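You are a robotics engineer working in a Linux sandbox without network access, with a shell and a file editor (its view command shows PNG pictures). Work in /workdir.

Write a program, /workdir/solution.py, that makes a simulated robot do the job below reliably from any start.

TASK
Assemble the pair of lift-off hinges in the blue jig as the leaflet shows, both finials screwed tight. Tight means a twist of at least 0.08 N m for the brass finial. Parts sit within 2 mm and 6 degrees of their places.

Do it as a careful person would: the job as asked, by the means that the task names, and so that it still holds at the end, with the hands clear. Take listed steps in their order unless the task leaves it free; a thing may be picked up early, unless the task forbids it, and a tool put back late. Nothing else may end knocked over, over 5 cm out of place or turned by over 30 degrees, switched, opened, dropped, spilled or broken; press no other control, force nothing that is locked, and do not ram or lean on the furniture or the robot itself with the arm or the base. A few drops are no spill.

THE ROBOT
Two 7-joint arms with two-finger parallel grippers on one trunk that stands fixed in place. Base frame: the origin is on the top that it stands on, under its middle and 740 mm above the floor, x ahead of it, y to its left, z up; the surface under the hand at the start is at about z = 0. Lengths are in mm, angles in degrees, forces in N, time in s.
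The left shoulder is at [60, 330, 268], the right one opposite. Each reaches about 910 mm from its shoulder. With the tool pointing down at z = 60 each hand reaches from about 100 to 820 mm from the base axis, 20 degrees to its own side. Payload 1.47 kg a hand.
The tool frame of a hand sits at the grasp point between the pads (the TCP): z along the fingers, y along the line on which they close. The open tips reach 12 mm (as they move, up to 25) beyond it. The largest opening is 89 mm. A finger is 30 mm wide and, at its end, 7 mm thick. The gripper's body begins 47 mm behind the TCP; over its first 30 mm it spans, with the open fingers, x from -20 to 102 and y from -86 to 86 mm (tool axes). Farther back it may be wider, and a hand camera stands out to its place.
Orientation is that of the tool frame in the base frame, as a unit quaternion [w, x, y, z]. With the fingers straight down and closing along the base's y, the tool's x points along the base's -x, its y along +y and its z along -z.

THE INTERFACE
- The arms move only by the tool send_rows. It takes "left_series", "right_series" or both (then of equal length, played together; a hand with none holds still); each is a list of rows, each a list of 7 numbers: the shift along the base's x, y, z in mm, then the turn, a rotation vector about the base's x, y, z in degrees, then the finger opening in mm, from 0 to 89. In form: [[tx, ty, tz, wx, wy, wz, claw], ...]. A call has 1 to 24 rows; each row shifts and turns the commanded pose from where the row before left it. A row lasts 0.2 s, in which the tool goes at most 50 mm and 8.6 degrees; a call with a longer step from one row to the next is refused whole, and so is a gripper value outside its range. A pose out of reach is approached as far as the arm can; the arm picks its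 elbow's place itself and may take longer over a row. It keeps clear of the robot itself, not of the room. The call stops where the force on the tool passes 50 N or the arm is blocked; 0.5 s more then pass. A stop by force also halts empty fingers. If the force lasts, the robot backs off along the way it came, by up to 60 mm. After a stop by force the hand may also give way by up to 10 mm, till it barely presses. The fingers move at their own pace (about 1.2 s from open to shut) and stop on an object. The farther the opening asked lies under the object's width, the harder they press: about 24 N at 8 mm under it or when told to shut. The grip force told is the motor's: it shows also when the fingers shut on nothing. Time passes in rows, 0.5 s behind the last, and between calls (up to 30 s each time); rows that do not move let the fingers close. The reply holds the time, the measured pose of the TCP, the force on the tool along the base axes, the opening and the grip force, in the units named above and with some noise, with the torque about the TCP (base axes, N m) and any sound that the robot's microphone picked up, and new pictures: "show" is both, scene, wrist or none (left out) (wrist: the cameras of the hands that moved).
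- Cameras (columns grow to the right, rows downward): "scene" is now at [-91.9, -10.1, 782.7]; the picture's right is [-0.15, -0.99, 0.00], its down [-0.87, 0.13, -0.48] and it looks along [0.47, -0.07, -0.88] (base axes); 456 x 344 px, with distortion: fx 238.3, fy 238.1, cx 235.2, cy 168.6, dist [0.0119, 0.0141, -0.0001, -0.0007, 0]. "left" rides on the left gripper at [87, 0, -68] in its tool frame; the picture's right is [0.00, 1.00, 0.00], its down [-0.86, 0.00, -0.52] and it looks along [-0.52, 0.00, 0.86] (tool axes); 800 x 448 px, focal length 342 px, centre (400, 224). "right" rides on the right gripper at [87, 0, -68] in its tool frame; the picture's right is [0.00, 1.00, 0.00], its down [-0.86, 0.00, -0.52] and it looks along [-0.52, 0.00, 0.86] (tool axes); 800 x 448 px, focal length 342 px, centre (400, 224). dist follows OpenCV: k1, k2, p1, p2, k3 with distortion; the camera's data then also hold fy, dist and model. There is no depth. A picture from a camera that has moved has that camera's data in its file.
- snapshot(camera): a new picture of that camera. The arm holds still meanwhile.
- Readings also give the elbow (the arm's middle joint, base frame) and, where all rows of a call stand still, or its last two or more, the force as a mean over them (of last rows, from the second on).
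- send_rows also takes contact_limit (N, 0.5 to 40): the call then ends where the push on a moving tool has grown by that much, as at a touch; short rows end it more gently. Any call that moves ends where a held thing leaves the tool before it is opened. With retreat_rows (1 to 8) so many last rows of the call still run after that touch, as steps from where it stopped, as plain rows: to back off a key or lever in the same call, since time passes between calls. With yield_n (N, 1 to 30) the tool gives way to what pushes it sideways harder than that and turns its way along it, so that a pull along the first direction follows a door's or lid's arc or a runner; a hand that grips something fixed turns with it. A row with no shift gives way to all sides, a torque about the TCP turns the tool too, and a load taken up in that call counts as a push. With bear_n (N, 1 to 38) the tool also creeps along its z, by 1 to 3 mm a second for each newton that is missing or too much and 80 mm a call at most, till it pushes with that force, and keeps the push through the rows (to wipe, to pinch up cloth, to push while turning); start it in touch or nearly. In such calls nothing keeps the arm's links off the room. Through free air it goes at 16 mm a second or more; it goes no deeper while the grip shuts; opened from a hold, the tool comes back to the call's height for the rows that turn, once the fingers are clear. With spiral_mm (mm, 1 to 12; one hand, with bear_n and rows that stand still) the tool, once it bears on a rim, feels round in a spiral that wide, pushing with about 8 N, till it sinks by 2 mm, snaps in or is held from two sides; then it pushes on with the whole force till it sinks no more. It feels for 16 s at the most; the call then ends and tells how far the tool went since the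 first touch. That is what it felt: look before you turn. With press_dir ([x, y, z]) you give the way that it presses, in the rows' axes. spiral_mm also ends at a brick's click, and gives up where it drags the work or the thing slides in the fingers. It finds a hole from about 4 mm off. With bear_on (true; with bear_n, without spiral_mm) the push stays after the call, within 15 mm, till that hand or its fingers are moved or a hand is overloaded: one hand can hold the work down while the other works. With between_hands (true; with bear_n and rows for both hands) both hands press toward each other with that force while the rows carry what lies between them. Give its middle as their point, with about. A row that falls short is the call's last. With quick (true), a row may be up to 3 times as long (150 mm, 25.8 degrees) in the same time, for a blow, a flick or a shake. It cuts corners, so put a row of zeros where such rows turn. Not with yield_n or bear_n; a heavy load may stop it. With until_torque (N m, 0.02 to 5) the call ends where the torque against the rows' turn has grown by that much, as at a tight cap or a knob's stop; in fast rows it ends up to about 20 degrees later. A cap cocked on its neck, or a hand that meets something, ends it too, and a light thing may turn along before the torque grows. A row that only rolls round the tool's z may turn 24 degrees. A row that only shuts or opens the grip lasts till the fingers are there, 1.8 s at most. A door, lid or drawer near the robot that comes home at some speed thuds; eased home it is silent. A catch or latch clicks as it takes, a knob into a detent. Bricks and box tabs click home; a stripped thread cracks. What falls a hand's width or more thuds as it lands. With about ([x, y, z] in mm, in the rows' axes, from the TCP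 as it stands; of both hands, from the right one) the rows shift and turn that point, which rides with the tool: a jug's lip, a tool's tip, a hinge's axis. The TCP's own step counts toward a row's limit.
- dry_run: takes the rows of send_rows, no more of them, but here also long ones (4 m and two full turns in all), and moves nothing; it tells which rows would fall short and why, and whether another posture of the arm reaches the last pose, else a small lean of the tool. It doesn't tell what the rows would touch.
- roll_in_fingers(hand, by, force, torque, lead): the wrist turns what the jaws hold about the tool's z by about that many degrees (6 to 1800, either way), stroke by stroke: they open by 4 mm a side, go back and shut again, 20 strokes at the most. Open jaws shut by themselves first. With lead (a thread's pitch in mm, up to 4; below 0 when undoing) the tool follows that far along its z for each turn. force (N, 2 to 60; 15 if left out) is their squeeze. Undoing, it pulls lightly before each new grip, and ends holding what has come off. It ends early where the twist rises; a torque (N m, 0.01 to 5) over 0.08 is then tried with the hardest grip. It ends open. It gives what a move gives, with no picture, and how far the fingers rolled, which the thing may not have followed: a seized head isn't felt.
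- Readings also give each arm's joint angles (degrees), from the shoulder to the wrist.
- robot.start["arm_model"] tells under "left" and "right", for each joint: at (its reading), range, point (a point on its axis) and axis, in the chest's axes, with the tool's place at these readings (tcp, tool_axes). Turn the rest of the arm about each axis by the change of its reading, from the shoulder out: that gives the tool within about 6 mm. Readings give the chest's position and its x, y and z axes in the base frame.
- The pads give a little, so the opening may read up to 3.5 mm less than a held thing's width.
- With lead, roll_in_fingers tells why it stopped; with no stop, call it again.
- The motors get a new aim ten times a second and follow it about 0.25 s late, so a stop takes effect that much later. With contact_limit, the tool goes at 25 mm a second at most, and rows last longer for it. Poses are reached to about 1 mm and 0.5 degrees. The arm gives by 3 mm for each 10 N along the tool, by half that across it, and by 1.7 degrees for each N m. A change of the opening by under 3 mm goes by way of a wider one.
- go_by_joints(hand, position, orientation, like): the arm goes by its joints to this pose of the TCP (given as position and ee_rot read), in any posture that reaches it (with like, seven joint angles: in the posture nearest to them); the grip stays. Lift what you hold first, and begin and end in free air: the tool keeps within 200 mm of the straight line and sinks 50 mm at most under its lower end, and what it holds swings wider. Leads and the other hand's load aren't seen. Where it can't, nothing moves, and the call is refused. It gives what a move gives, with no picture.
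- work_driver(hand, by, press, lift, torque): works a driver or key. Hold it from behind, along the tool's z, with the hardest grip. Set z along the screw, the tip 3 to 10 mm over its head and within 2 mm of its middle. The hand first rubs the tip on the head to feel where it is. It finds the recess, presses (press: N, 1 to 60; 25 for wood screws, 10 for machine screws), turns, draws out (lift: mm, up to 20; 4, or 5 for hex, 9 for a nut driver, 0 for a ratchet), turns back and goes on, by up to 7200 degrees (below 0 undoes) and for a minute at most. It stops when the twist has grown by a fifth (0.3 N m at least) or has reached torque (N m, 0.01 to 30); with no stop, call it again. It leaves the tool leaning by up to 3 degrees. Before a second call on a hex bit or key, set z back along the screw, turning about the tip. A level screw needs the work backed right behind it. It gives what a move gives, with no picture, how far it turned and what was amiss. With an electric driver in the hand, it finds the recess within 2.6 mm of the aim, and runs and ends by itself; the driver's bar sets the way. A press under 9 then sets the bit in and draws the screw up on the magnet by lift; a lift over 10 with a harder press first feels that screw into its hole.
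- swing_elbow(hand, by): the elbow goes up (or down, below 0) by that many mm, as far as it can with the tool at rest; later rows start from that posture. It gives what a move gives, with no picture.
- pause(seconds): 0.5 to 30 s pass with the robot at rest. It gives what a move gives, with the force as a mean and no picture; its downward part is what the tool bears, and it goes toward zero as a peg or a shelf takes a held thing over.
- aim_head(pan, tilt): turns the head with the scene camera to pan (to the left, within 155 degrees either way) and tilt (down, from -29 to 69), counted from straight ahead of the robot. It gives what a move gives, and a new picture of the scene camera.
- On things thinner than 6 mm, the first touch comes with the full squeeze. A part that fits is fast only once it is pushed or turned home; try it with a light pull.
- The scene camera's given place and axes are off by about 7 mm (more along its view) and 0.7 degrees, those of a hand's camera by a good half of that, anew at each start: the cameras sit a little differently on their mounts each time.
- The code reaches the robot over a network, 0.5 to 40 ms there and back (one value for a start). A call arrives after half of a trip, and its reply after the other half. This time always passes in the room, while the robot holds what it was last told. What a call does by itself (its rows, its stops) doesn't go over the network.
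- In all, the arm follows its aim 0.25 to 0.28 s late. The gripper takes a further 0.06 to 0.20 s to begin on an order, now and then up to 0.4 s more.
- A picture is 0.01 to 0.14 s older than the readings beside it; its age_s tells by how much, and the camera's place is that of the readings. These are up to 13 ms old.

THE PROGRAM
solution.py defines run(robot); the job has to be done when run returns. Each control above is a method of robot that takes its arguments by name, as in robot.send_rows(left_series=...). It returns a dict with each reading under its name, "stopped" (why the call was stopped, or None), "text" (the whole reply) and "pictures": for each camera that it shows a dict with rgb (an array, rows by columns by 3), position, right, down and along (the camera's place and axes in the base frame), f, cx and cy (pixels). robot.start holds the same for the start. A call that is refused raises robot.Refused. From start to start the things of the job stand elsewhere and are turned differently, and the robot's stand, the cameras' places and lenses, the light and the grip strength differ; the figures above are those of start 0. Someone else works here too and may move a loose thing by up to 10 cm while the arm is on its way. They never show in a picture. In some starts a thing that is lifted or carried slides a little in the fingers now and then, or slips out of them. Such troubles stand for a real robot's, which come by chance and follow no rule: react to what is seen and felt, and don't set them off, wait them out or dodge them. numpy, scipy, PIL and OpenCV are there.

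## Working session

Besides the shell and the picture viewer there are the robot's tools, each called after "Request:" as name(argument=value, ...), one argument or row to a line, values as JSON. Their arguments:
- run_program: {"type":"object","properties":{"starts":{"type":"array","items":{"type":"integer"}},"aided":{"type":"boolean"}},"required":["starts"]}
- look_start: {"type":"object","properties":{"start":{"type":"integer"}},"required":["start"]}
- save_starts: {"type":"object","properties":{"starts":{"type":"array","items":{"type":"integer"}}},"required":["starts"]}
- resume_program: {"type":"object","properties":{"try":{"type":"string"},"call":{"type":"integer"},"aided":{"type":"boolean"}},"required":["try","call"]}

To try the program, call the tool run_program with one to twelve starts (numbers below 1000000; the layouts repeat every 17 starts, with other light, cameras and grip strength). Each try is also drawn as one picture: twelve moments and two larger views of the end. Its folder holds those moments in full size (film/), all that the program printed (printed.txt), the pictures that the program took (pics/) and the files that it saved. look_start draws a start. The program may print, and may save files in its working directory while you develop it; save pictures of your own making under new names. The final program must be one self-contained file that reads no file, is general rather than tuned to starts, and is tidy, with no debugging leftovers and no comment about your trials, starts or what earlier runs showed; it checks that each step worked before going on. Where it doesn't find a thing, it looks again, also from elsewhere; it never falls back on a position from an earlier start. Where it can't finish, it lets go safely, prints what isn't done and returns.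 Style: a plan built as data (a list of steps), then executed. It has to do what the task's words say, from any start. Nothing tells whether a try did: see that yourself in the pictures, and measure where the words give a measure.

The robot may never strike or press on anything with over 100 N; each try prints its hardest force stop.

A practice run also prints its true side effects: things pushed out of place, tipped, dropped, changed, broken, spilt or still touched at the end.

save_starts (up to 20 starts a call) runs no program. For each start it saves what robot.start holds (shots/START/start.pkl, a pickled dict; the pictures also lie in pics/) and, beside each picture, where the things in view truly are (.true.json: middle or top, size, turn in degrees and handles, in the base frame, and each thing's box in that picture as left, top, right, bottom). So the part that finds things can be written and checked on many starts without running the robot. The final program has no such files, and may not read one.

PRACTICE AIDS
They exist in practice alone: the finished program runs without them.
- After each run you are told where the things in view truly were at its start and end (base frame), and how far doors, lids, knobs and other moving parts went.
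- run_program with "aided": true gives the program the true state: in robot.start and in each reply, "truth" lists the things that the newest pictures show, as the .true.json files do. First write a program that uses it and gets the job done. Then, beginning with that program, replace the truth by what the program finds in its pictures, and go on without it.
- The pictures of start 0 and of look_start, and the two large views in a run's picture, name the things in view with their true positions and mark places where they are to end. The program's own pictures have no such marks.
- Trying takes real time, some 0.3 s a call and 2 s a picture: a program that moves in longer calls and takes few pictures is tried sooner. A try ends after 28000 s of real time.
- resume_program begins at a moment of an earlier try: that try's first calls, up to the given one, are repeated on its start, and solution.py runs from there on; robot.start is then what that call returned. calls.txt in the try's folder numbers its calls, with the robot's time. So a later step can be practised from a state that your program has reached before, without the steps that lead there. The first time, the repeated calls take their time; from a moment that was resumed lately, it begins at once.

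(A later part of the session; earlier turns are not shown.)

View /tmp/m.png

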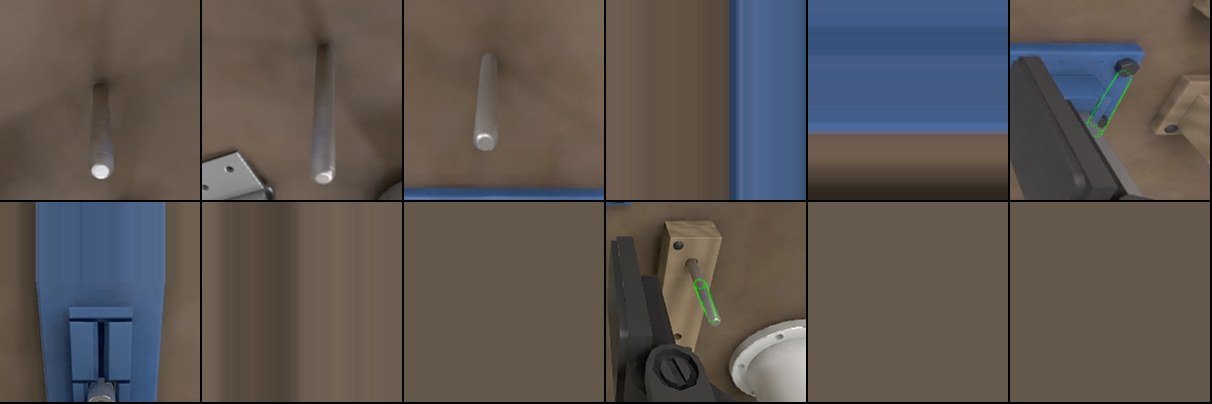

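```bash
cd /workdir && wc -l src/* && cat src/80_job.py
```

```text
   252 src/10_geometry.py
   113 src/20_shapes.py
   257 src/30_vision.py
   141 src/40_search.py
   168 src/50_arm.py
   243 src/55_grasps.py
   208 src/60_bench.py
   205 src/70_crew.py
   497 src/80_job.py
  2084 total


# ---------------------------------------------------------------- handling the parts

TIGHT = 0.12                                    # N m, with a margin over the twist that is asked for
DETOUR = {FIT: 0, PASS: 3, STAND: 6, SHIFT: 10, PUSH: 12}
IN_FINGERS = (3, 0.1, 0.05, 0.1, 0.05, 0.1)     # the slack of a part that has not slid, in the tool's axes
SLID = (1.5, 0.3, 5, 1, 10, 1)                  # the same for one that has: it sinks and tips
TRIES = 14                                      # for each step


def pads(width):
    """The middle of the pads' ends, in the tool's axes."""
    return Pose(None, (0, 0, tip_reach(width) - 8))


def settled(planned, seen, width):
    """A hold as shutting fingers leave it: centred and squared by them, and otherwise as seen."""
    slide = pads(width).step_to(seen @ planned.inv() @ pads(width)) * (1, 0, 1, 0, 1, 0)
    return pads(width).nudged(slide) @ pads(width).inv() @ planned


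class Job:
    def __init__(self, robot):
        self.robot, self.bench = robot, Bench()
        self.crew, self.stuck = Crew(robot, self.bench), False

    # Taking hold

    def station_poses(self, arm, part, hold):
        """The tool's poses that put a part so held in its place, the fingers astride the plates; the best first."""
        holds = [hold] if "leaf" in part.kind else [Pose(axes_from(hold.R[:, 2], x), hold.p) for x in (Y, -Y)]
        return sorted((part.goal @ hold.inv() for hold in holds), key=arm.strain)

    def ways_to_take(self, part, grasps, others):
        """The ranks, arms and grasps that there is room for; the best first."""
        options, ways = [], []
        for grasp in grasps:
            rank = DETOUR[grasp.use] + 4 * part.fumbles[grasp.use] + grasp.cost + 0.4 * part.failures * RANDOM.random()
            ranks = [(rank + arm.strain(grasp.tool) + norm(arm.wrist(grasp.tool)) / 500
                      + (grasp.use == FIT and arm.strain(self.station_poses(arm, part, grasp.hold)[0])), arm)
                     for arm in self.crew.arms]
            options.append((min(rank for rank, _ in ranks), ranks, grasp))
        for _, ranks, grasp in sorted(options, key=lambda option: option[0]):
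            room = len(ways) < 60 and grasp.room(part, others)
            ways += [(rank + 5 / room, arm, grasp) for rank, arm in ranks if room]
        return sorted(ways, key=lambda way: way[0])

    def approach(self, part, worst):
        """Brings a hand over the best grasp. Returns the arm and the grasp."""
        others = self.bench.obstacles(part)
        ways = self.ways_to_take(part, [grasp for grasp in useful_grasps(part) if grasp.use <= worst], others)
        if worst == PUSH and (not ways or ways[0][0] > DETOUR[SHIFT] + 2):
            ways += self.ways_to_take(part, TightSpot(part, others, self.crew.arms).grasps(), others)
        ways.sort(key=lambda way: way[0])
        part.fumbles.update(grasp.use for _, _, grasp in ways[:1])
        for arm in self.crew.arms:
            self.crew.rise(arm)

        def options():
            for _, arm, grasp in ways:
                arm.claw = grasp.opening
                yield arm, grasp.above(HOVER), [grasp.tool], grasp

        rows, (arm, _, _, grasp) = self.crew.reach_for(options())
        arm.grip(grasp.opening)
        arm.go(rows)
        return arm, grasp

    def look_again(self, arm, part):
        """Checks from above a part that it is still there. Returns the small move that the picture adds to its pose."""
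        view, known = arm.look(), self.bench.known(part)
        if view.sees(part.pose.at(part.shape.skin[0]), known).mean() < 0.4:
            return Pose()
        seen = Search(part.kind, [view], known, part.middle).confirm(part.pose, FLAT)
        if seen.merit > 0.35 and norm(seen.middle - part.middle) < 4:
            return seen.pose @ part.pose.inv()
        if sum(part.fumbles.values()) % 3:      # the third time, the views from round about outweigh this one
            raise Trouble(f"the {part.name} is not where it was")
        return Pose()

    def take(self, part, worst=PUSH):
        """Shuts a hand on the part where it lies, or pushes it to where that can be done. Returns the arm."""
        arm, grasp = self.approach(part, worst)
        part.sure, change = False, self.look_again(arm, part)
        grasp.tool, part.pose = Pose(grasp.tool.R, change.at(grasp.tool.p)), change @ grasp.part_pose
        hand = Body("hand", hand_shape(round(grasp.width)), grasp.above(-3))
        grazing = grasp.use in (PASS, STAND, SHIFT) and hand.room([self.bench.table, *self.bench.fixtures]) < -0.5
        arm.creep(grasp.above(18), 0.8)
        arm.creep(grasp.above(6), 0.4)
        if arm.feel(grasp.above(-4 * grazing), 6, 1.5):
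            if arm.pose.p[2] > grasp.tool.p[2] + 4:
                raise Trouble(f"the fingers met something on their way to the {part.name}")
            arm.move(arm.aim.shifted(0.6 * (tip_reach(grasp.width) - tip_reach(grasp.opening)) * Z))
        if grasp.use == PUSH:
            arm.feel(arm.aim.shifted(grasp.stroke), 12, 3)
            part.pose = part.pose.shifted(arm.pose.p - grasp.tool.p)
            arm.move(arm.aim.shifted(-4 * unit(grasp.stroke)))
        else:
            self.clasp(arm, part, grasp)
        if grasp.use == FIT:
            self.check_hold(arm, [arm.look()])
        return arm

    def clasp(self, arm, part, grasp):
        arm.grip(0)
        if not max(1.5, grasp.width - 4) < arm.opening < grasp.width + 2.5:
            arm.grip(grasp.opening)
            raise Trouble(f"the fingers did not shut on the {part.name} as they should")
        arm.load, arm.use, arm.hold_width = part, grasp.use, arm.opening
        arm.hold = settled(grasp.hold, arm.pose.inv() @ part.pose, grasp.width)

    def lift(self, arm):
        """Raises the hand, and draws what it has just taken out of what that stood in."""
        if arm.feel(arm.aim.shifted(35 * Z), 20, 5):
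            self.let_go(arm)
            raise Trouble("the part does not come free")

    def pick_up(self, part):
        self.lift(self.take(part))
        part.fumbles.clear()

    def let_go(self, arm):
        arm.load = None
        arm.grip(arm.opening + 14)

    def fit_hold(self, arm, views, slack, slide=(0, 0, 0)):
        """The held part fitted to pictures, the first of them by its own hand, from a slide (x, z, tilt) on."""
        tool, (x, z, tilt) = views[0].tool, slide
        pivot = tool @ pads(arm.opening)
        slid = pivot.nudged(vec(x, 0, z, 0, tilt, 0))
        body = arm.load.moved(slid @ pivot.inv() @ tool @ arm.hold, slack, slid)
        hand = Body("hand", hand_shape(round(arm.opening), False), tool)
        fit([body], views, (6, 4, 2, 2), [hand], spacing=1.5, depth_slack=4)
        return body

    def has_slid(self, arm, view):
        return drift(arm.load.moved(view.tool @ arm.hold), view, arm.hold_view) > 0.8

    def check_hold(self, arm, views):
        """Finds how the part lies in the fingers. Its own hand's picture tells enough only if it has not slid."""
        arm.hold_view = views[0]
        if arm.load.kind == "pin" and not views[1:]:    # seen from its end, it is known better from how it was taken
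            return
        best = self.fit_hold(arm, views, SLID if views[1:] else IN_FINGERS)
        for scale in (1, 2, 3) if views[1:] else ():
            for slide in scale * np.array(list(itertools.product((0, -3, 3), (0, 3), (0, -4, 4))))[1:]:
                body = self.fit_hold(arm, views, SLID, slide)
                if body.support > best.support + 0.02:
                    best = body
            if best.support > 0.6:
                break
        if best.support > 0.4:
            arm.hold = views[0].tool.inv() @ best.pose
            arm.load.pose = arm.pose @ arm.hold

    # Turning a part upright

    def meetings(self, giver, taker):
        """Poses for both hands, and the taker's spin, at which a long part can change hands; the best first."""
        part, options = giver.load, []
        in_hand = axes_from(giver.hold.R[:, 2], Z)
        for x, swing, slope in itertools.product((300, 350), (0, 20, -20, 40, -40), (45, 30, 60)):
            R = axes_from(turn(Z, swing) @ turn(X, taker.side * (slope - 90)) @ Z, -Z) @ in_hand.T
            tool = Pose(R, vec(x, 0, 225) - R @ giver.hold.at(part.shape.middle))
            for spin in (0, 180) if "leaf" in part.kind else range(0, 360, 45):
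                grip = tool_from_above(part.kind, spin)
                taking = tool @ giver.hold @ grip
                rank = (giver.strain(tool) + taker.strain(taking) + ("leaf" in part.kind) * spin / 400
                        + taker.strain(self.station_poses(taker, part, grip.inv())[0]))
                options.append((rank + 0.2 * part.failures * RANDOM.random(), tool, taking, grip))
        for _, tool, taking, grip in sorted(options, key=lambda option: option[0]):
            hand, others = Body("hand", hand_shape(25), taking), [giver.hand.moved(tool), *self.bench.obstacles(part)]
            if self.crew.room(giver, tool) >= 15 and hand.room(others) >= 12:
                if taker.can_follow(taker.sweep([taking.nudged(vec(0, 0, -90, 0, 0, 0)), taking])):
                    yield giver, tool, [], grip

    def hand_over(self, giver):
        """The other hand takes the part by its upper end."""
        part, taker = giver.load, self.crew.other(giver)
        self.crew.park(taker)
        part.fumbles[PASS] += 1
        rows, (_, _, _, grip) = self.crew.reach_for(self.meetings(giver, taker))
        giver.go(rows)

        def behind(distance):
            return (part.pose @ grip).nudged(vec(0, 0, -distance, 0, 0, 0))

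        width = FROM_ABOVE[part.kind][2]
        taker.grip(width + 21)
        taker.go(self.crew.reach_for([(taker, behind(100), [behind(0)])])[0])
        try:
            views = [giver.look(), taker.look()]
            self.check_hold(giver, views)
            giver.grip(0)
            taker.move(behind(50), 15)
            self.check_hold(giver, [giver.look(), taker.look(), views[1]])
            giver.grip(0)
            taker.creep(behind(30), 0.8)
            taker.creep(behind(0))
            self.clasp(taker, part, Grasp(FIT, behind(0), part.pose, width, 0))
        except Trouble:
            taker.move(taker.aim.nudged(vec(0, 0, -70, 0, 0, 0)), 15)
            raise
        self.let_go(giver)
        giver.move(giver.aim.nudged(vec(0, 0, -60, 0, 0, 0)), 12)
        self.check_hold(taker, [taker.look(), giver.look()])
        self.crew.park(giver)

    def laid_down(self, arm):
        """The load, turned to rest on the table as far as the hand can lean for it, with its middle over the origin."""
        part, axis = arm.load, arm.load.pose.R[:, 2]
        upright = arm.use in (FIT, STAND) or part.kind == "ring" or part.kind == "finial" and axis[2] > 0.9
        lying = (axis + 0.2 * arm.pose.R[:, 0] * (axis @ arm.pose.R[:, 2]) * (abs(axis[2]) > 0.9)) * (1, 1, 0)
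        spin = to_rotvec(rotation_between(axis, Z * np.sign(axis[2] + (arm.use != SHIFT)) if upright else lying))
        for share in (1, 0.8, 0.6, 0.4, 0.2, 0):
            R = from_rotvec(share * spin) @ part.pose.R
            if (R @ arm.hold.R.T)[2, 2] < -0.45:
                break
        pose = Pose(R, -R @ part.shape.middle)
        lowest = min(body.heights.min() for body in arm.bodies(pose @ arm.hold.inv()))
        return part.moved(pose.shifted(-lowest * Z))

    def free_places(self, arm):
        """Tool poses that set the load down on the table with room to take it again; the best first."""
        part, bench, resting = arm.load, self.bench, self.laid_down(arm)
        others = bench.obstacles(part) + bench.hinges()
        grasps = sorted(useful_grasps(resting), key=lambda grasp: DETOUR[grasp.use] + grasp.cost)
        grasps = list(itertools.islice((grasp for grasp in grasps if grasp.room(resting, [])), 3))
        spots = bench.jig.p * (1, 1, 0) + [(x, y, 0) for x in range(-150, 151, 25) for y in range(-400, 401, 25)]
        spare = np.min([body.gap(spots + 10 * Z) for body in others], axis=0) - part.shape.length / 2
        costs = [25 / np.clip(clear, 1, 60) + norm(spot - part.middle) / 600 for spot, clear in zip(spots, spare)]
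        options = []
        for i, yaw in itertools.product([i for i in np.argsort(costs)[:60] if spare[i] > 18], range(0, 360, 30)):
            move = Pose(turn(Z, yaw), spots[i])
            later = min((taker.strain(move @ grasp.tool) for grasp in grasps for taker in self.crew.arms), default=0)
            now = arm.strain(move @ resting.pose @ arm.hold.inv())
            options.append((costs[i] + now + later + 0.4 * part.failures * RANDOM.random(), move))
        for _, move in sorted(options, key=lambda option: option[0]):
            tool, body = move @ resting.pose @ arm.hold.inv(), part.moved(move @ resting.pose)
            again = (Grasp(grasp.use, move @ grasp.tool, body.pose, grasp.width, 0) for grasp in grasps)
            if Body("hand", hand_shape(round(arm.opening + 14)), tool).room(others) >= 10:
                if not grasps or any(grasp.room(body, others) > 6 for grasp in again):
                    yield arm, tool.shifted(60 * Z), [tool]

    def free_slots(self, arm):
        """Tool poses that stand a leaf or a pin, held upright, in a holder."""
        part = arm.load
        others = [other for other in self.bench.parts.values() if other is not part]
        for side in (arm.side, -arm.side) if COLOURS[part.kind] == "steel" and arm.use == FIT else ():
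            store = self.bench.parts[part.kind, side].store
            if part.moved(store).room(others) > 5:
                tool = store @ arm.hold.inv()
                yield arm, tool.shifted(60 * Z), [tool]

    def set_down(self, arm):
        part = arm.load
        rows, (_, _, (tool,)) = self.crew.reach_for(itertools.chain(self.free_slots(arm), self.free_places(arm)))
        arm.go(rows)
        if not arm.feel(tool.shifted(6 * Z), 3.5, 4):
            arm.feel(tool.shifted(-10 * Z), 2.5, 1)
        self.let_go(arm)
        arm.feel(arm.aim.shifted(35 * Z), 7, 5)
        part.sure = False

    def fetch(self, part):
        """Gets the part into a hand, held for assembly; or returns None if it turns out to be in its place."""
        for _ in range(10):
            arm = self.crew.holder(part)
            if arm is None:
                if not part.sure:
                    self.crew.find(part)
                if self.in_place(part):
                    return None
                self.clear_station(part)
                self.pick_up(part)
            elif arm.use == FIT:
                return arm
            elif arm.use == PASS and part.fumbles[PASS] < 2:
                self.hand_over(arm)
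            else:
                self.set_down(arm)
        raise Trouble(f"the {part.name} cannot be taken as assembly needs it")

    # Assembly

    def in_place(self, part):
        aside, above, angle = part.off_goal()
        return aside < 2.5 and -2.5 < above < (6 if part.kind == "finial" else 2.5) and angle < 6

    def clear_station(self, part):
        """Takes off what comes after a part and is at its station, should the part itself have left."""
        hinge = [other for other in self.bench.parts.values() if other.side == part.side]
        for later in hinge[:hinge.index(part):-1]:
            if later.off_goal()[0] < 10:
                later.done = False
                self.make_room(later)

    def carry_to_station(self, arm):
        """Brings the part over its place. Returns the tool's pose that would put it there, and the hinge's offset."""
        part, others = arm.load, self.bench.obstacles(arm.load)
        rows, (_, _, (tool,)) = self.crew.reach_for((arm, tool.shifted((part.entry + 30) * Z), [tool])
                                                    for tool in self.station_poses(arm, part, arm.hold)
                                                    if arm.hand.moved(tool.shifted(Z)).room(others) > 0.5)
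        goal = tool @ arm.hold
        arm.go(rows)
        views = [arm.look()]
        self.bench.measure_hinge(part.side, views, [part, arm.fingers])
        if part.misses or self.has_slid(arm, views[0]) or self.bench.unseen(part.side, PLAIN):
            side_view = self.crew.side_view(arm)
            arm.grip(0)
            views = [arm.look(), side_view]
        self.check_hold(arm, views)
        aside = self.bench.measure_hinge(part.side, views, [part, arm.fingers])
        self.bench.require_hinge(part.side)
        return goal @ arm.hold.inv(), aside + turn(Z, 137 * part.misses) @ X * min(0.5 * part.misses, 1.5)

    def lower(self, arm, tool, aside):
        """Lowers the part onto its place till it rests. Tells how far short of it that is."""
        part, entering = arm.load, tool.shifted(aside + arm.load.entry * Z)
        past_plate = -3 * part.side * self.bench.jig.R[:, 1] * (part.kind in ("ring", "door leaf"))
        arm.creep(entering.shifted(17 * Z + past_plate), 0.8)
        arm.creep(entering.shifted(7 * Z + past_plate), 0.4)
        arm.creep(entering.shifted(3 * Z), 0.4)
        if part.failures < 4 and self.has_slid(arm, arm.look()):
            raise Trouble(f"the {part.name} has slid in the {arm.name} hand")
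        force = 10 if "leaf" in part.kind else 5
        if part.kind == "finial":
            arm.feel(entering.shifted(-8 * Z), force, 1)
        elif not arm.feel(entering.shifted(-8 * Z), force, 2):
            arm.feel(tool.shifted(-0.5 * Z), force, 3)
        return arm.pose.p[2] - tool.p[2]

    def withdraw(self, arm):
        part = arm.load
        part.misses += 1
        self.lift(arm)
        raise Trouble(f"the {part.name} does not enter")

    def seat(self, part):
        """Puts a part in its place. One that sticks after it has entered is let go: pulling might bring others out."""
        arm = self.fetch(part)
        if arm:
            short = self.lower(arm, *self.carry_to_station(arm))
            if short > part.entry - 6:
                self.withdraw(arm)
            self.let_go(arm)
            part.sure = False
            arm.move(arm.aim.shifted(65 * Z), 15)
            views = [arm.look()]
            goal = part.goal.shifted(self.bench.measure_hinge(part.side, views, [part]))
            search = Search(part.kind, views, self.bench.known(part), part.middle)
            seen = search.confirm(goal, (0.3, 0.3, 3, 0.1, 0.1, 1))
            part.pose = seen.pose
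            if seen.merit < CONVINCING or not self.in_place(part):
                self.crew.find(part)
        if not self.in_place(part):
            raise Trouble(f"the {part.name} is not in its place")
        part.done = True

    def screw(self, part):
        arm = self.fetch(part)
        if arm:
            short = self.lower(arm, *self.carry_to_station(arm))
            if not 1 < short < 7:
                self.withdraw(arm)
        else:
            arm = self.take(part, FIT)
        arm.load, part.sure = None, False
        for _ in range(3):
            arm.read(self.robot.roll_in_fingers(hand=arm.name, by=720, lead=1.1, torque=TIGHT))
            arm.aim, arm.claw, ending = arm.pose, arm.opening, arm.stopped or ""
            if ending:
                break
        arm.move(arm.aim.shifted(45 * Z), 15)
        self.crew.find(part)
        if self.in_place(part) and part.off_goal()[1] > 2.5 and not ending:
            arm = self.take(part, FIT)
            self.lift(arm)
            self.set_down(arm)
            raise Trouble(f"the {part.name} does not take the thread")
        if not ("rose to the torque" in ending and self.in_place(part) and part.off_goal()[1] < 2):
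            raise Trouble(f"the {part.name} is not tight")
        part.done = True

    def inspect(self, side):
        """Measures the parts that show of a finished hinge, and returns them."""
        shown = [part for part in self.bench.parts.values() if part.side == side and part.kind != "pin"]
        views = self.crew.look_round(self.bench.parts["ring", side])
        for part, body in zip(shown, self.bench.fit_parts(shown, views, (1, 1, 1, 1, 1, 2))):
            part.pose = body.pose
        return shown

    def nudge(self, finial):
        """Takes a hinge by its finial to the middle of the play that it has."""
        arm = self.take(finial, FIT)
        arm.load, target = None, arm.pose.p + finial.goal.p - finial.pose.p
        for _ in range(2):
            arm.feel(arm.aim.shifted((target - arm.pose.p) * (1, 1, 0)), 5, 1)
        self.let_go(arm)
        arm.move(arm.aim.shifted(45 * Z), 15)

    def check(self, finial):
        for allowed in (1.1, 1.4, math.inf):
            shown = self.inspect(finial.side)
            if finial.off_goal()[0] < allowed:
                break
            self.nudge(finial)
        for part in shown:
            aside, above, angle = part.off_goal()
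            if part.support < FAINT or max(aside, abs(above)) > 2 or angle > 6:
                raise Trouble(f"the {part.name} is not seen in its place")

    # Preparation

    def survey(self):
        crew, bench = self.crew, self.bench
        for arm in crew.arms:
            crew.park(arm)
        scene = next((view for view in crew.scene() if bench.glimpse_jig(view)), None)
        if scene is None:
            raise Trouble("the jig is nowhere to be seen")
        views = crew.overview()
        bench.measure_fixtures(views)
        bench.measure_leaflet(views, scene)
        bench.list_parts(views)

    def in_the_way(self, part):
        """Tells whether a loose part lies against another, or where the hinges leave too little room to take it."""
        bench, hinges = self.bench, self.bench.hinges()
        later = [body for body in bench.obstacles(part) if not isinstance(body, Part) or body.kind in LOOSE] + hinges
        rooms = (grasp.room(part, later) for _, _, grasp in self.ways_to_take(part, useful_grasps(part), later)[:10])
        neighbours = hinges + [other for other in bench.parts.values() if other is not part]
        return part.room(neighbours) < 8 or max(rooms, default=0) < 3

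    def make_room(self, part):
        for _ in range(5):
            if self.crew.holder(part):
                self.set_down(self.crew.holder(part))
            if not part.sure:
                self.crew.find(part)
            if not self.in_the_way(part) or part.failures > 6 and part.room(self.bench.hinges()) > 3:
                return
            self.pick_up(part)
        raise Trouble(f"the {part.name} stays in the way")

    def leave(self):
        for arm in self.crew.arms:
            self.crew.park(arm)

    # Working through a plan

    def attempt(self, count, step, *keys):
        """Tries a step that was tried count times before, with no other part in hand. Tells whether it worked."""
        crew, parts = self.crew, [self.bench.parts[key] for key in keys]
        try:
            for arm in crew.arms * self.stuck:
                crew.park(arm)
            for arm in crew.arms:
                if arm.load and (arm.load not in parts or count % 5 == 4):
                    self.set_down(arm)
            if count % 3 == 2 and parts and not crew.holder(parts[0]):
                self.bench.review(crew.overview())
            self.stuck = False
            getattr(self, step)(*parts)
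            return True
        except (Trouble, self.robot.Refused) as trouble:
            print(f"{step}: {trouble}")
            self.stuck = isinstance(trouble, (Stuck, self.robot.Refused))
            for part in parts:
                part.sure, part.failures = False, part.failures + 1
            return False

    def execute(self, plan):
        """Does the steps in order, going back to any whose part has left its place. Returns those left undone."""
        tries, finished = collections.Counter(), set()
        while True:
            undone = [step for step in plan
                      if step not in finished or step[0] == "seat" and not self.bench.parts[step[1]].done]
            if not undone or tries[undone[0]] == TRIES:
                return undone
            if self.attempt(tries[undone[0]], *undone[0]):
                finished.add(undone[0])
            tries[undone[0]] += 1


PLAN = [("survey",)]
PLAN += [("make_room", (kind, side)) for kind in LOOSE for side in SIDES]
PLAN += [("seat", (kind, side)) for kind in ("frame leaf", "pin", "ring", "door leaf") for side in SIDES]
PLAN += [(step, ("finial", side)) for step in ("screw", "check") for side in SIDES]


def run(robot):
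    job = Job(robot)
    undone = job.execute(PLAN) + job.execute([("leave",)])
    if undone:
        print("Not done:", ", ".join(" ".join([step, *(name_of(*key) for key in keys)]) for step, *keys in undone))
```

```bash
cd /workdir && cat src/70_crew.py
```

```text
# ---------------------------------------------------------------- both arms: getting about, and looking

# The views over one half of the patch: the point looked at from the jig, the TCP's height, its yaw and its lean.
OVERVIEW = (((-40, 300), 280, 90, 25), ((-10, 130), 175, 50, 12), ((-30, 230), 170, 135, 10),
            ((-70, 200), 280, 180, 15), ((-50, 60), 260, 215, 15), ((-20, 300), 190, 255, 20))
# What is looked at, from the jig, when a part has left the patch.
OUTSKIRTS = ((300, 330, 0), (300, -300, 0), (300, -500, 0), (0, -520, 0), (-280, -500, 0),
             (-300, -140, 0), (-300, 140, 0), (-280, 430, 0), (30, 420, 0), (110, 0, 0))


def viewpoint(target, R, height):
    """The tool's pose, with these axes and at this height, from which its camera looks at target."""
    sight, eye = R @ MOUNT.R @ vec(0, -0.15, 1), R @ MOUNT.p
    return Pose(R, target - eye + sight * (height + eye[2] - target[2]) / sight[2])


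def hidden_share(part, eye, screens):
    points = part.pose.at(part.shape.skin[0][:30])
    return np.any([body.shape.hides(body.pose.local(points), body.pose.local(eye)) for body in screens], axis=0).mean()


class Crew:
    def __init__(self, robot, bench):
        self.robot, self.bench = robot, bench
        self.arms = [Arm(robot, name) for name in HANDS]

    def other(self, arm):
        return self.arms[arm is self.arms[0]]

    def holder(self, part):
        return next((arm for arm in self.arms if arm.load is part), None)

    def room(self, arm, pose, enough=15.0):
        """How far the hand and its load would stay from everything else."""
        others = [*self.bench.obstacles(arm.load), self.other(arm).hand]
        return min(body.room(others, enough) for body in arm.bodies(pose))

    def raised(self, arm, pose):
        """The pose, lifted till hand and load pass over all that stands on the table."""
        tops = [part.heights.max() for part in self.bench.parts.values() if not self.holder(part)]
        lowest = min(body.heights.min() for body in arm.bodies(pose))
        return pose.shifted(max(max([110, *tops]) + 18 - lowest, 0) * Z)

    def route(self, arm, goal, beyond=()):
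        """Rows that go up, over and down to goal, from where the arm can also reach the poses beyond; or None."""
        start, end = self.raised(arm, arm.aim), self.raised(arm, goal)
        hub, tight = vec(300, arm.side * 130, 290), ((start, self.room(arm, start)), (end, max(self.room(arm, end), 3)))

        def clear(pose):
            margin = min(10, *(room - 1 + 0.05 * norm(pose.p - near.p) for near, room in tight))
            return self.room(arm, pose, 10) >= margin

        for vias, other_way in itertools.product(([], [Pose(start.R, hub), Pose(end.R, hub)]), (False, True)):
            legs = [start, *vias, end, goal, *beyond]
            up, over, down, further = (arm.sweep(legs[:count], other_way=other_way)
                                       for count in (1, 2 + len(vias), 3 + len(vias), None))
            if all(map(clear, over[len(up):])) and arm.can_follow(further):
                return down
        return None

    def rise(self, arm):
        """Lifts the hand over everything, where its fingers can move freely."""
        above = self.raised(arm, arm.aim)
        if above.p[2] > arm.aim.p[2] + 3:
            arm.move(above, 25)

    def ready(self, arm):
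        """Lifts the hand; empty fingers open, out of the camera's sight."""
        self.rise(arm)
        if not arm.load and arm.claw < 85:
            arm.grip(89)

    def park(self, arm):
        """Takes the hand up and out to its side, and eases the arm there."""
        outward = np.clip(430 + arm.side * self.bench.jig.p[1], 380, 520)
        place = Pose(attitude(arm.side * 90), (280, arm.side * outward, 320))
        if norm(arm.aim.step_to(place)) > 30:
            self.ready(arm)
            arm.follow(self.route(arm, place) or arm.sweep([arm.aim.shifted(max(300 - arm.aim.p[2], 0) * Z)]))
        if norm(arm.aim.step_to(place)) > 30 or np.abs(np.subtract(arm.joints, EASY_JOINTS)).max() > 60:
            arm.unwind(place)

    def make_way_for(self, arm):
        if not self.other(arm).load:
            self.park(self.other(arm))

    def reach_for(self, options):
        """The rows to the first of the options (arm, goal, poses beyond, ...) that can be reached, and that option."""
        for option in itertools.islice(options, 40):
            arm, goal, beyond = option[:3]
            self.make_way_for(arm)
            rows = self.route(arm, goal, beyond)
            if rows:
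                return rows, option
        raise Stuck("no arm finds a way there")

    def scene(self):
        """Pictures of the head's camera: as it stands, and then turned to other sides."""
        yield View(self.robot.snapshot(camera="scene")["pictures"]["scene"], Calibration())
        for pan in (0, 25, -25):
            yield View(self.robot.aim_head(pan=pan, tilt=58)["pictures"]["scene"], Calibration())

    def overview(self, veer=0.0):
        views = []
        for arm in self.arms:
            self.park(self.other(arm))
            self.ready(arm)
            for (x, y), height, yaw, lean in OVERVIEW:
                target = self.bench.jig.at((x, y * arm.side, 10))
                pose = viewpoint(target, attitude((yaw - veer) * arm.side, lean), height)
                rows = self.route(arm, pose.shifted(max(200 - norm(arm.wrist(pose)[:2]), 0) * X))
                if rows:
                    arm.follow(rows)
                    views.append(arm.look())
        return views

    def look_round(self, part, distance=150):
        """Three views of the place where the part is thought to be, from different sides."""
        target, known = part.middle, self.bench.known(part)
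        arm = min(self.arms, key=lambda arm: norm(arm.wrist(Pose(DOWN, target))) + 0.1 * norm(arm.aim.p - target))
        self.make_way_for(arm)
        self.ready(arm)
        options, views = [], []
        for yaw, lean, height in itertools.product(range(0, 360, 30), (-15, 0, 20), (100, 165, 230)):
            pose = viewpoint(target, attitude(yaw, lean), height)
            eye = pose.at(MOUNT.p)
            cost = arm.strain(pose) + abs(norm(eye - target) - distance) / 120 + 2 * hidden_share(part, eye, known)
            options.append((cost, pose, eye - target))

        def rank(option):
            return option[0] + sum(max(2 - angle_between(option[2], view.camera.p - target) / 22, 0) for view in views)

        for _ in range(3):
            options.sort(key=rank)
            rows, _ = self.reach_for((arm, pose, []) for _, pose, _ in options if self.room(arm, pose) >= 15)
            arm.follow(rows)
            views.append(arm.look())
        return views

    def side_poses(self, holder):
        """Poses from which the other hand sees a held part, best along the line on which the fingers shut."""
        arm, part, options = self.other(holder), holder.load, []
        screens = [holder.hand, *(body for body in self.bench.known(part) if body.gap(part.middle) < 120)]
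        own_sight = unit(holder.pose.at(MOUNT.p) - part.middle)
        stances = itertools.product(range(0, 360, 20), (45, 60), range(0, 360, 45), (140, 180, 215))
        for bearing, slope, roll, distance in stances:
            R = turn(Z, bearing) @ turn(Y, slope) @ attitude(roll)
            pose = Pose(R, part.middle - R @ (55, 0, distance))
            cost, eye = arm.strain(pose), pose.at(MOUNT.p)
            if cost < 1.2:
                sight = unit(eye - part.middle)
                cost += 3 * hidden_share(part, eye, screens)
                cost += (sight @ own_sight) ** 2 - 0.6 * abs(sight @ holder.pose.R[:, 1])
                options.append((cost + distance / 200 + 0.2 * part.failures * RANDOM.random(), pose))
        return (pose for _, pose in sorted(options, key=lambda option: option[0]) if self.room(arm, pose) >= 15)

    def side_view(self, holder):
        arm = self.other(holder)
        self.ready(arm)
        arm.follow(self.reach_for((arm, pose, []) for pose in self.side_poses(holder))[0])
        view = arm.look()
        self.park(arm)
        return view

    def find(self, part):
        """Looks for a part where it was last, then all over the patch, then wherever it can have rolled."""
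        last = part.pose
        part.sure = (self.find_near(part, 130) or self.find_on_patch(part, 0)
                     or self.find_afar(part) or self.find_on_patch(part, 25))
        if not part.sure:
            part.pose = last
            raise Trouble(f"the {part.name} is nowhere to be seen")

    def find_on_patch(self, part, veer):
        return self.follow_up(part, self.bench.sightings(part, self.overview(veer), [part.store], part.middle, 1000))

    def find_afar(self, part):
        for spot in sorted(self.bench.jig.at(OUTSKIRTS), key=lambda spot: norm(spot - part.middle)):
            with contextlib.suppress(Stuck):
                views = self.look_round(part.moved(Pose(None, spot)), 280)
                if self.follow_up(part, self.bench.sightings(part, views, [], spot, 200)):
                    return True
        return False

    def follow_up(self, part, sightings):
        """Looks closely at the likeliest sightings, till one of them is the part."""
        for body in sightings[:3]:
            part.pose = body.pose
            if body.merit > 0.7 * CONVINCING and self.find_near(part, 40):
                return True
        return False

    def find_near(self, part, reach):
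        try:
            views, guesses = self.look_round(part), [part.pose]
        except Stuck:
            return False
        if norm((part.pose.p - part.goal.p)[:2]) < 30:
            aside = self.bench.measure_hinge(part.side, views, [part])
            guesses += [part.goal.shifted(aside + height * Z) for height in range(0, min(part.entry, 18) + 1, 4)]
        if norm((part.pose.p - part.store.p)[:2]) < 30 and not part.scatter:
            guesses += part.ways_in_store()
        return self.bench.recognise(part, views, guesses, part.middle, reach)
```

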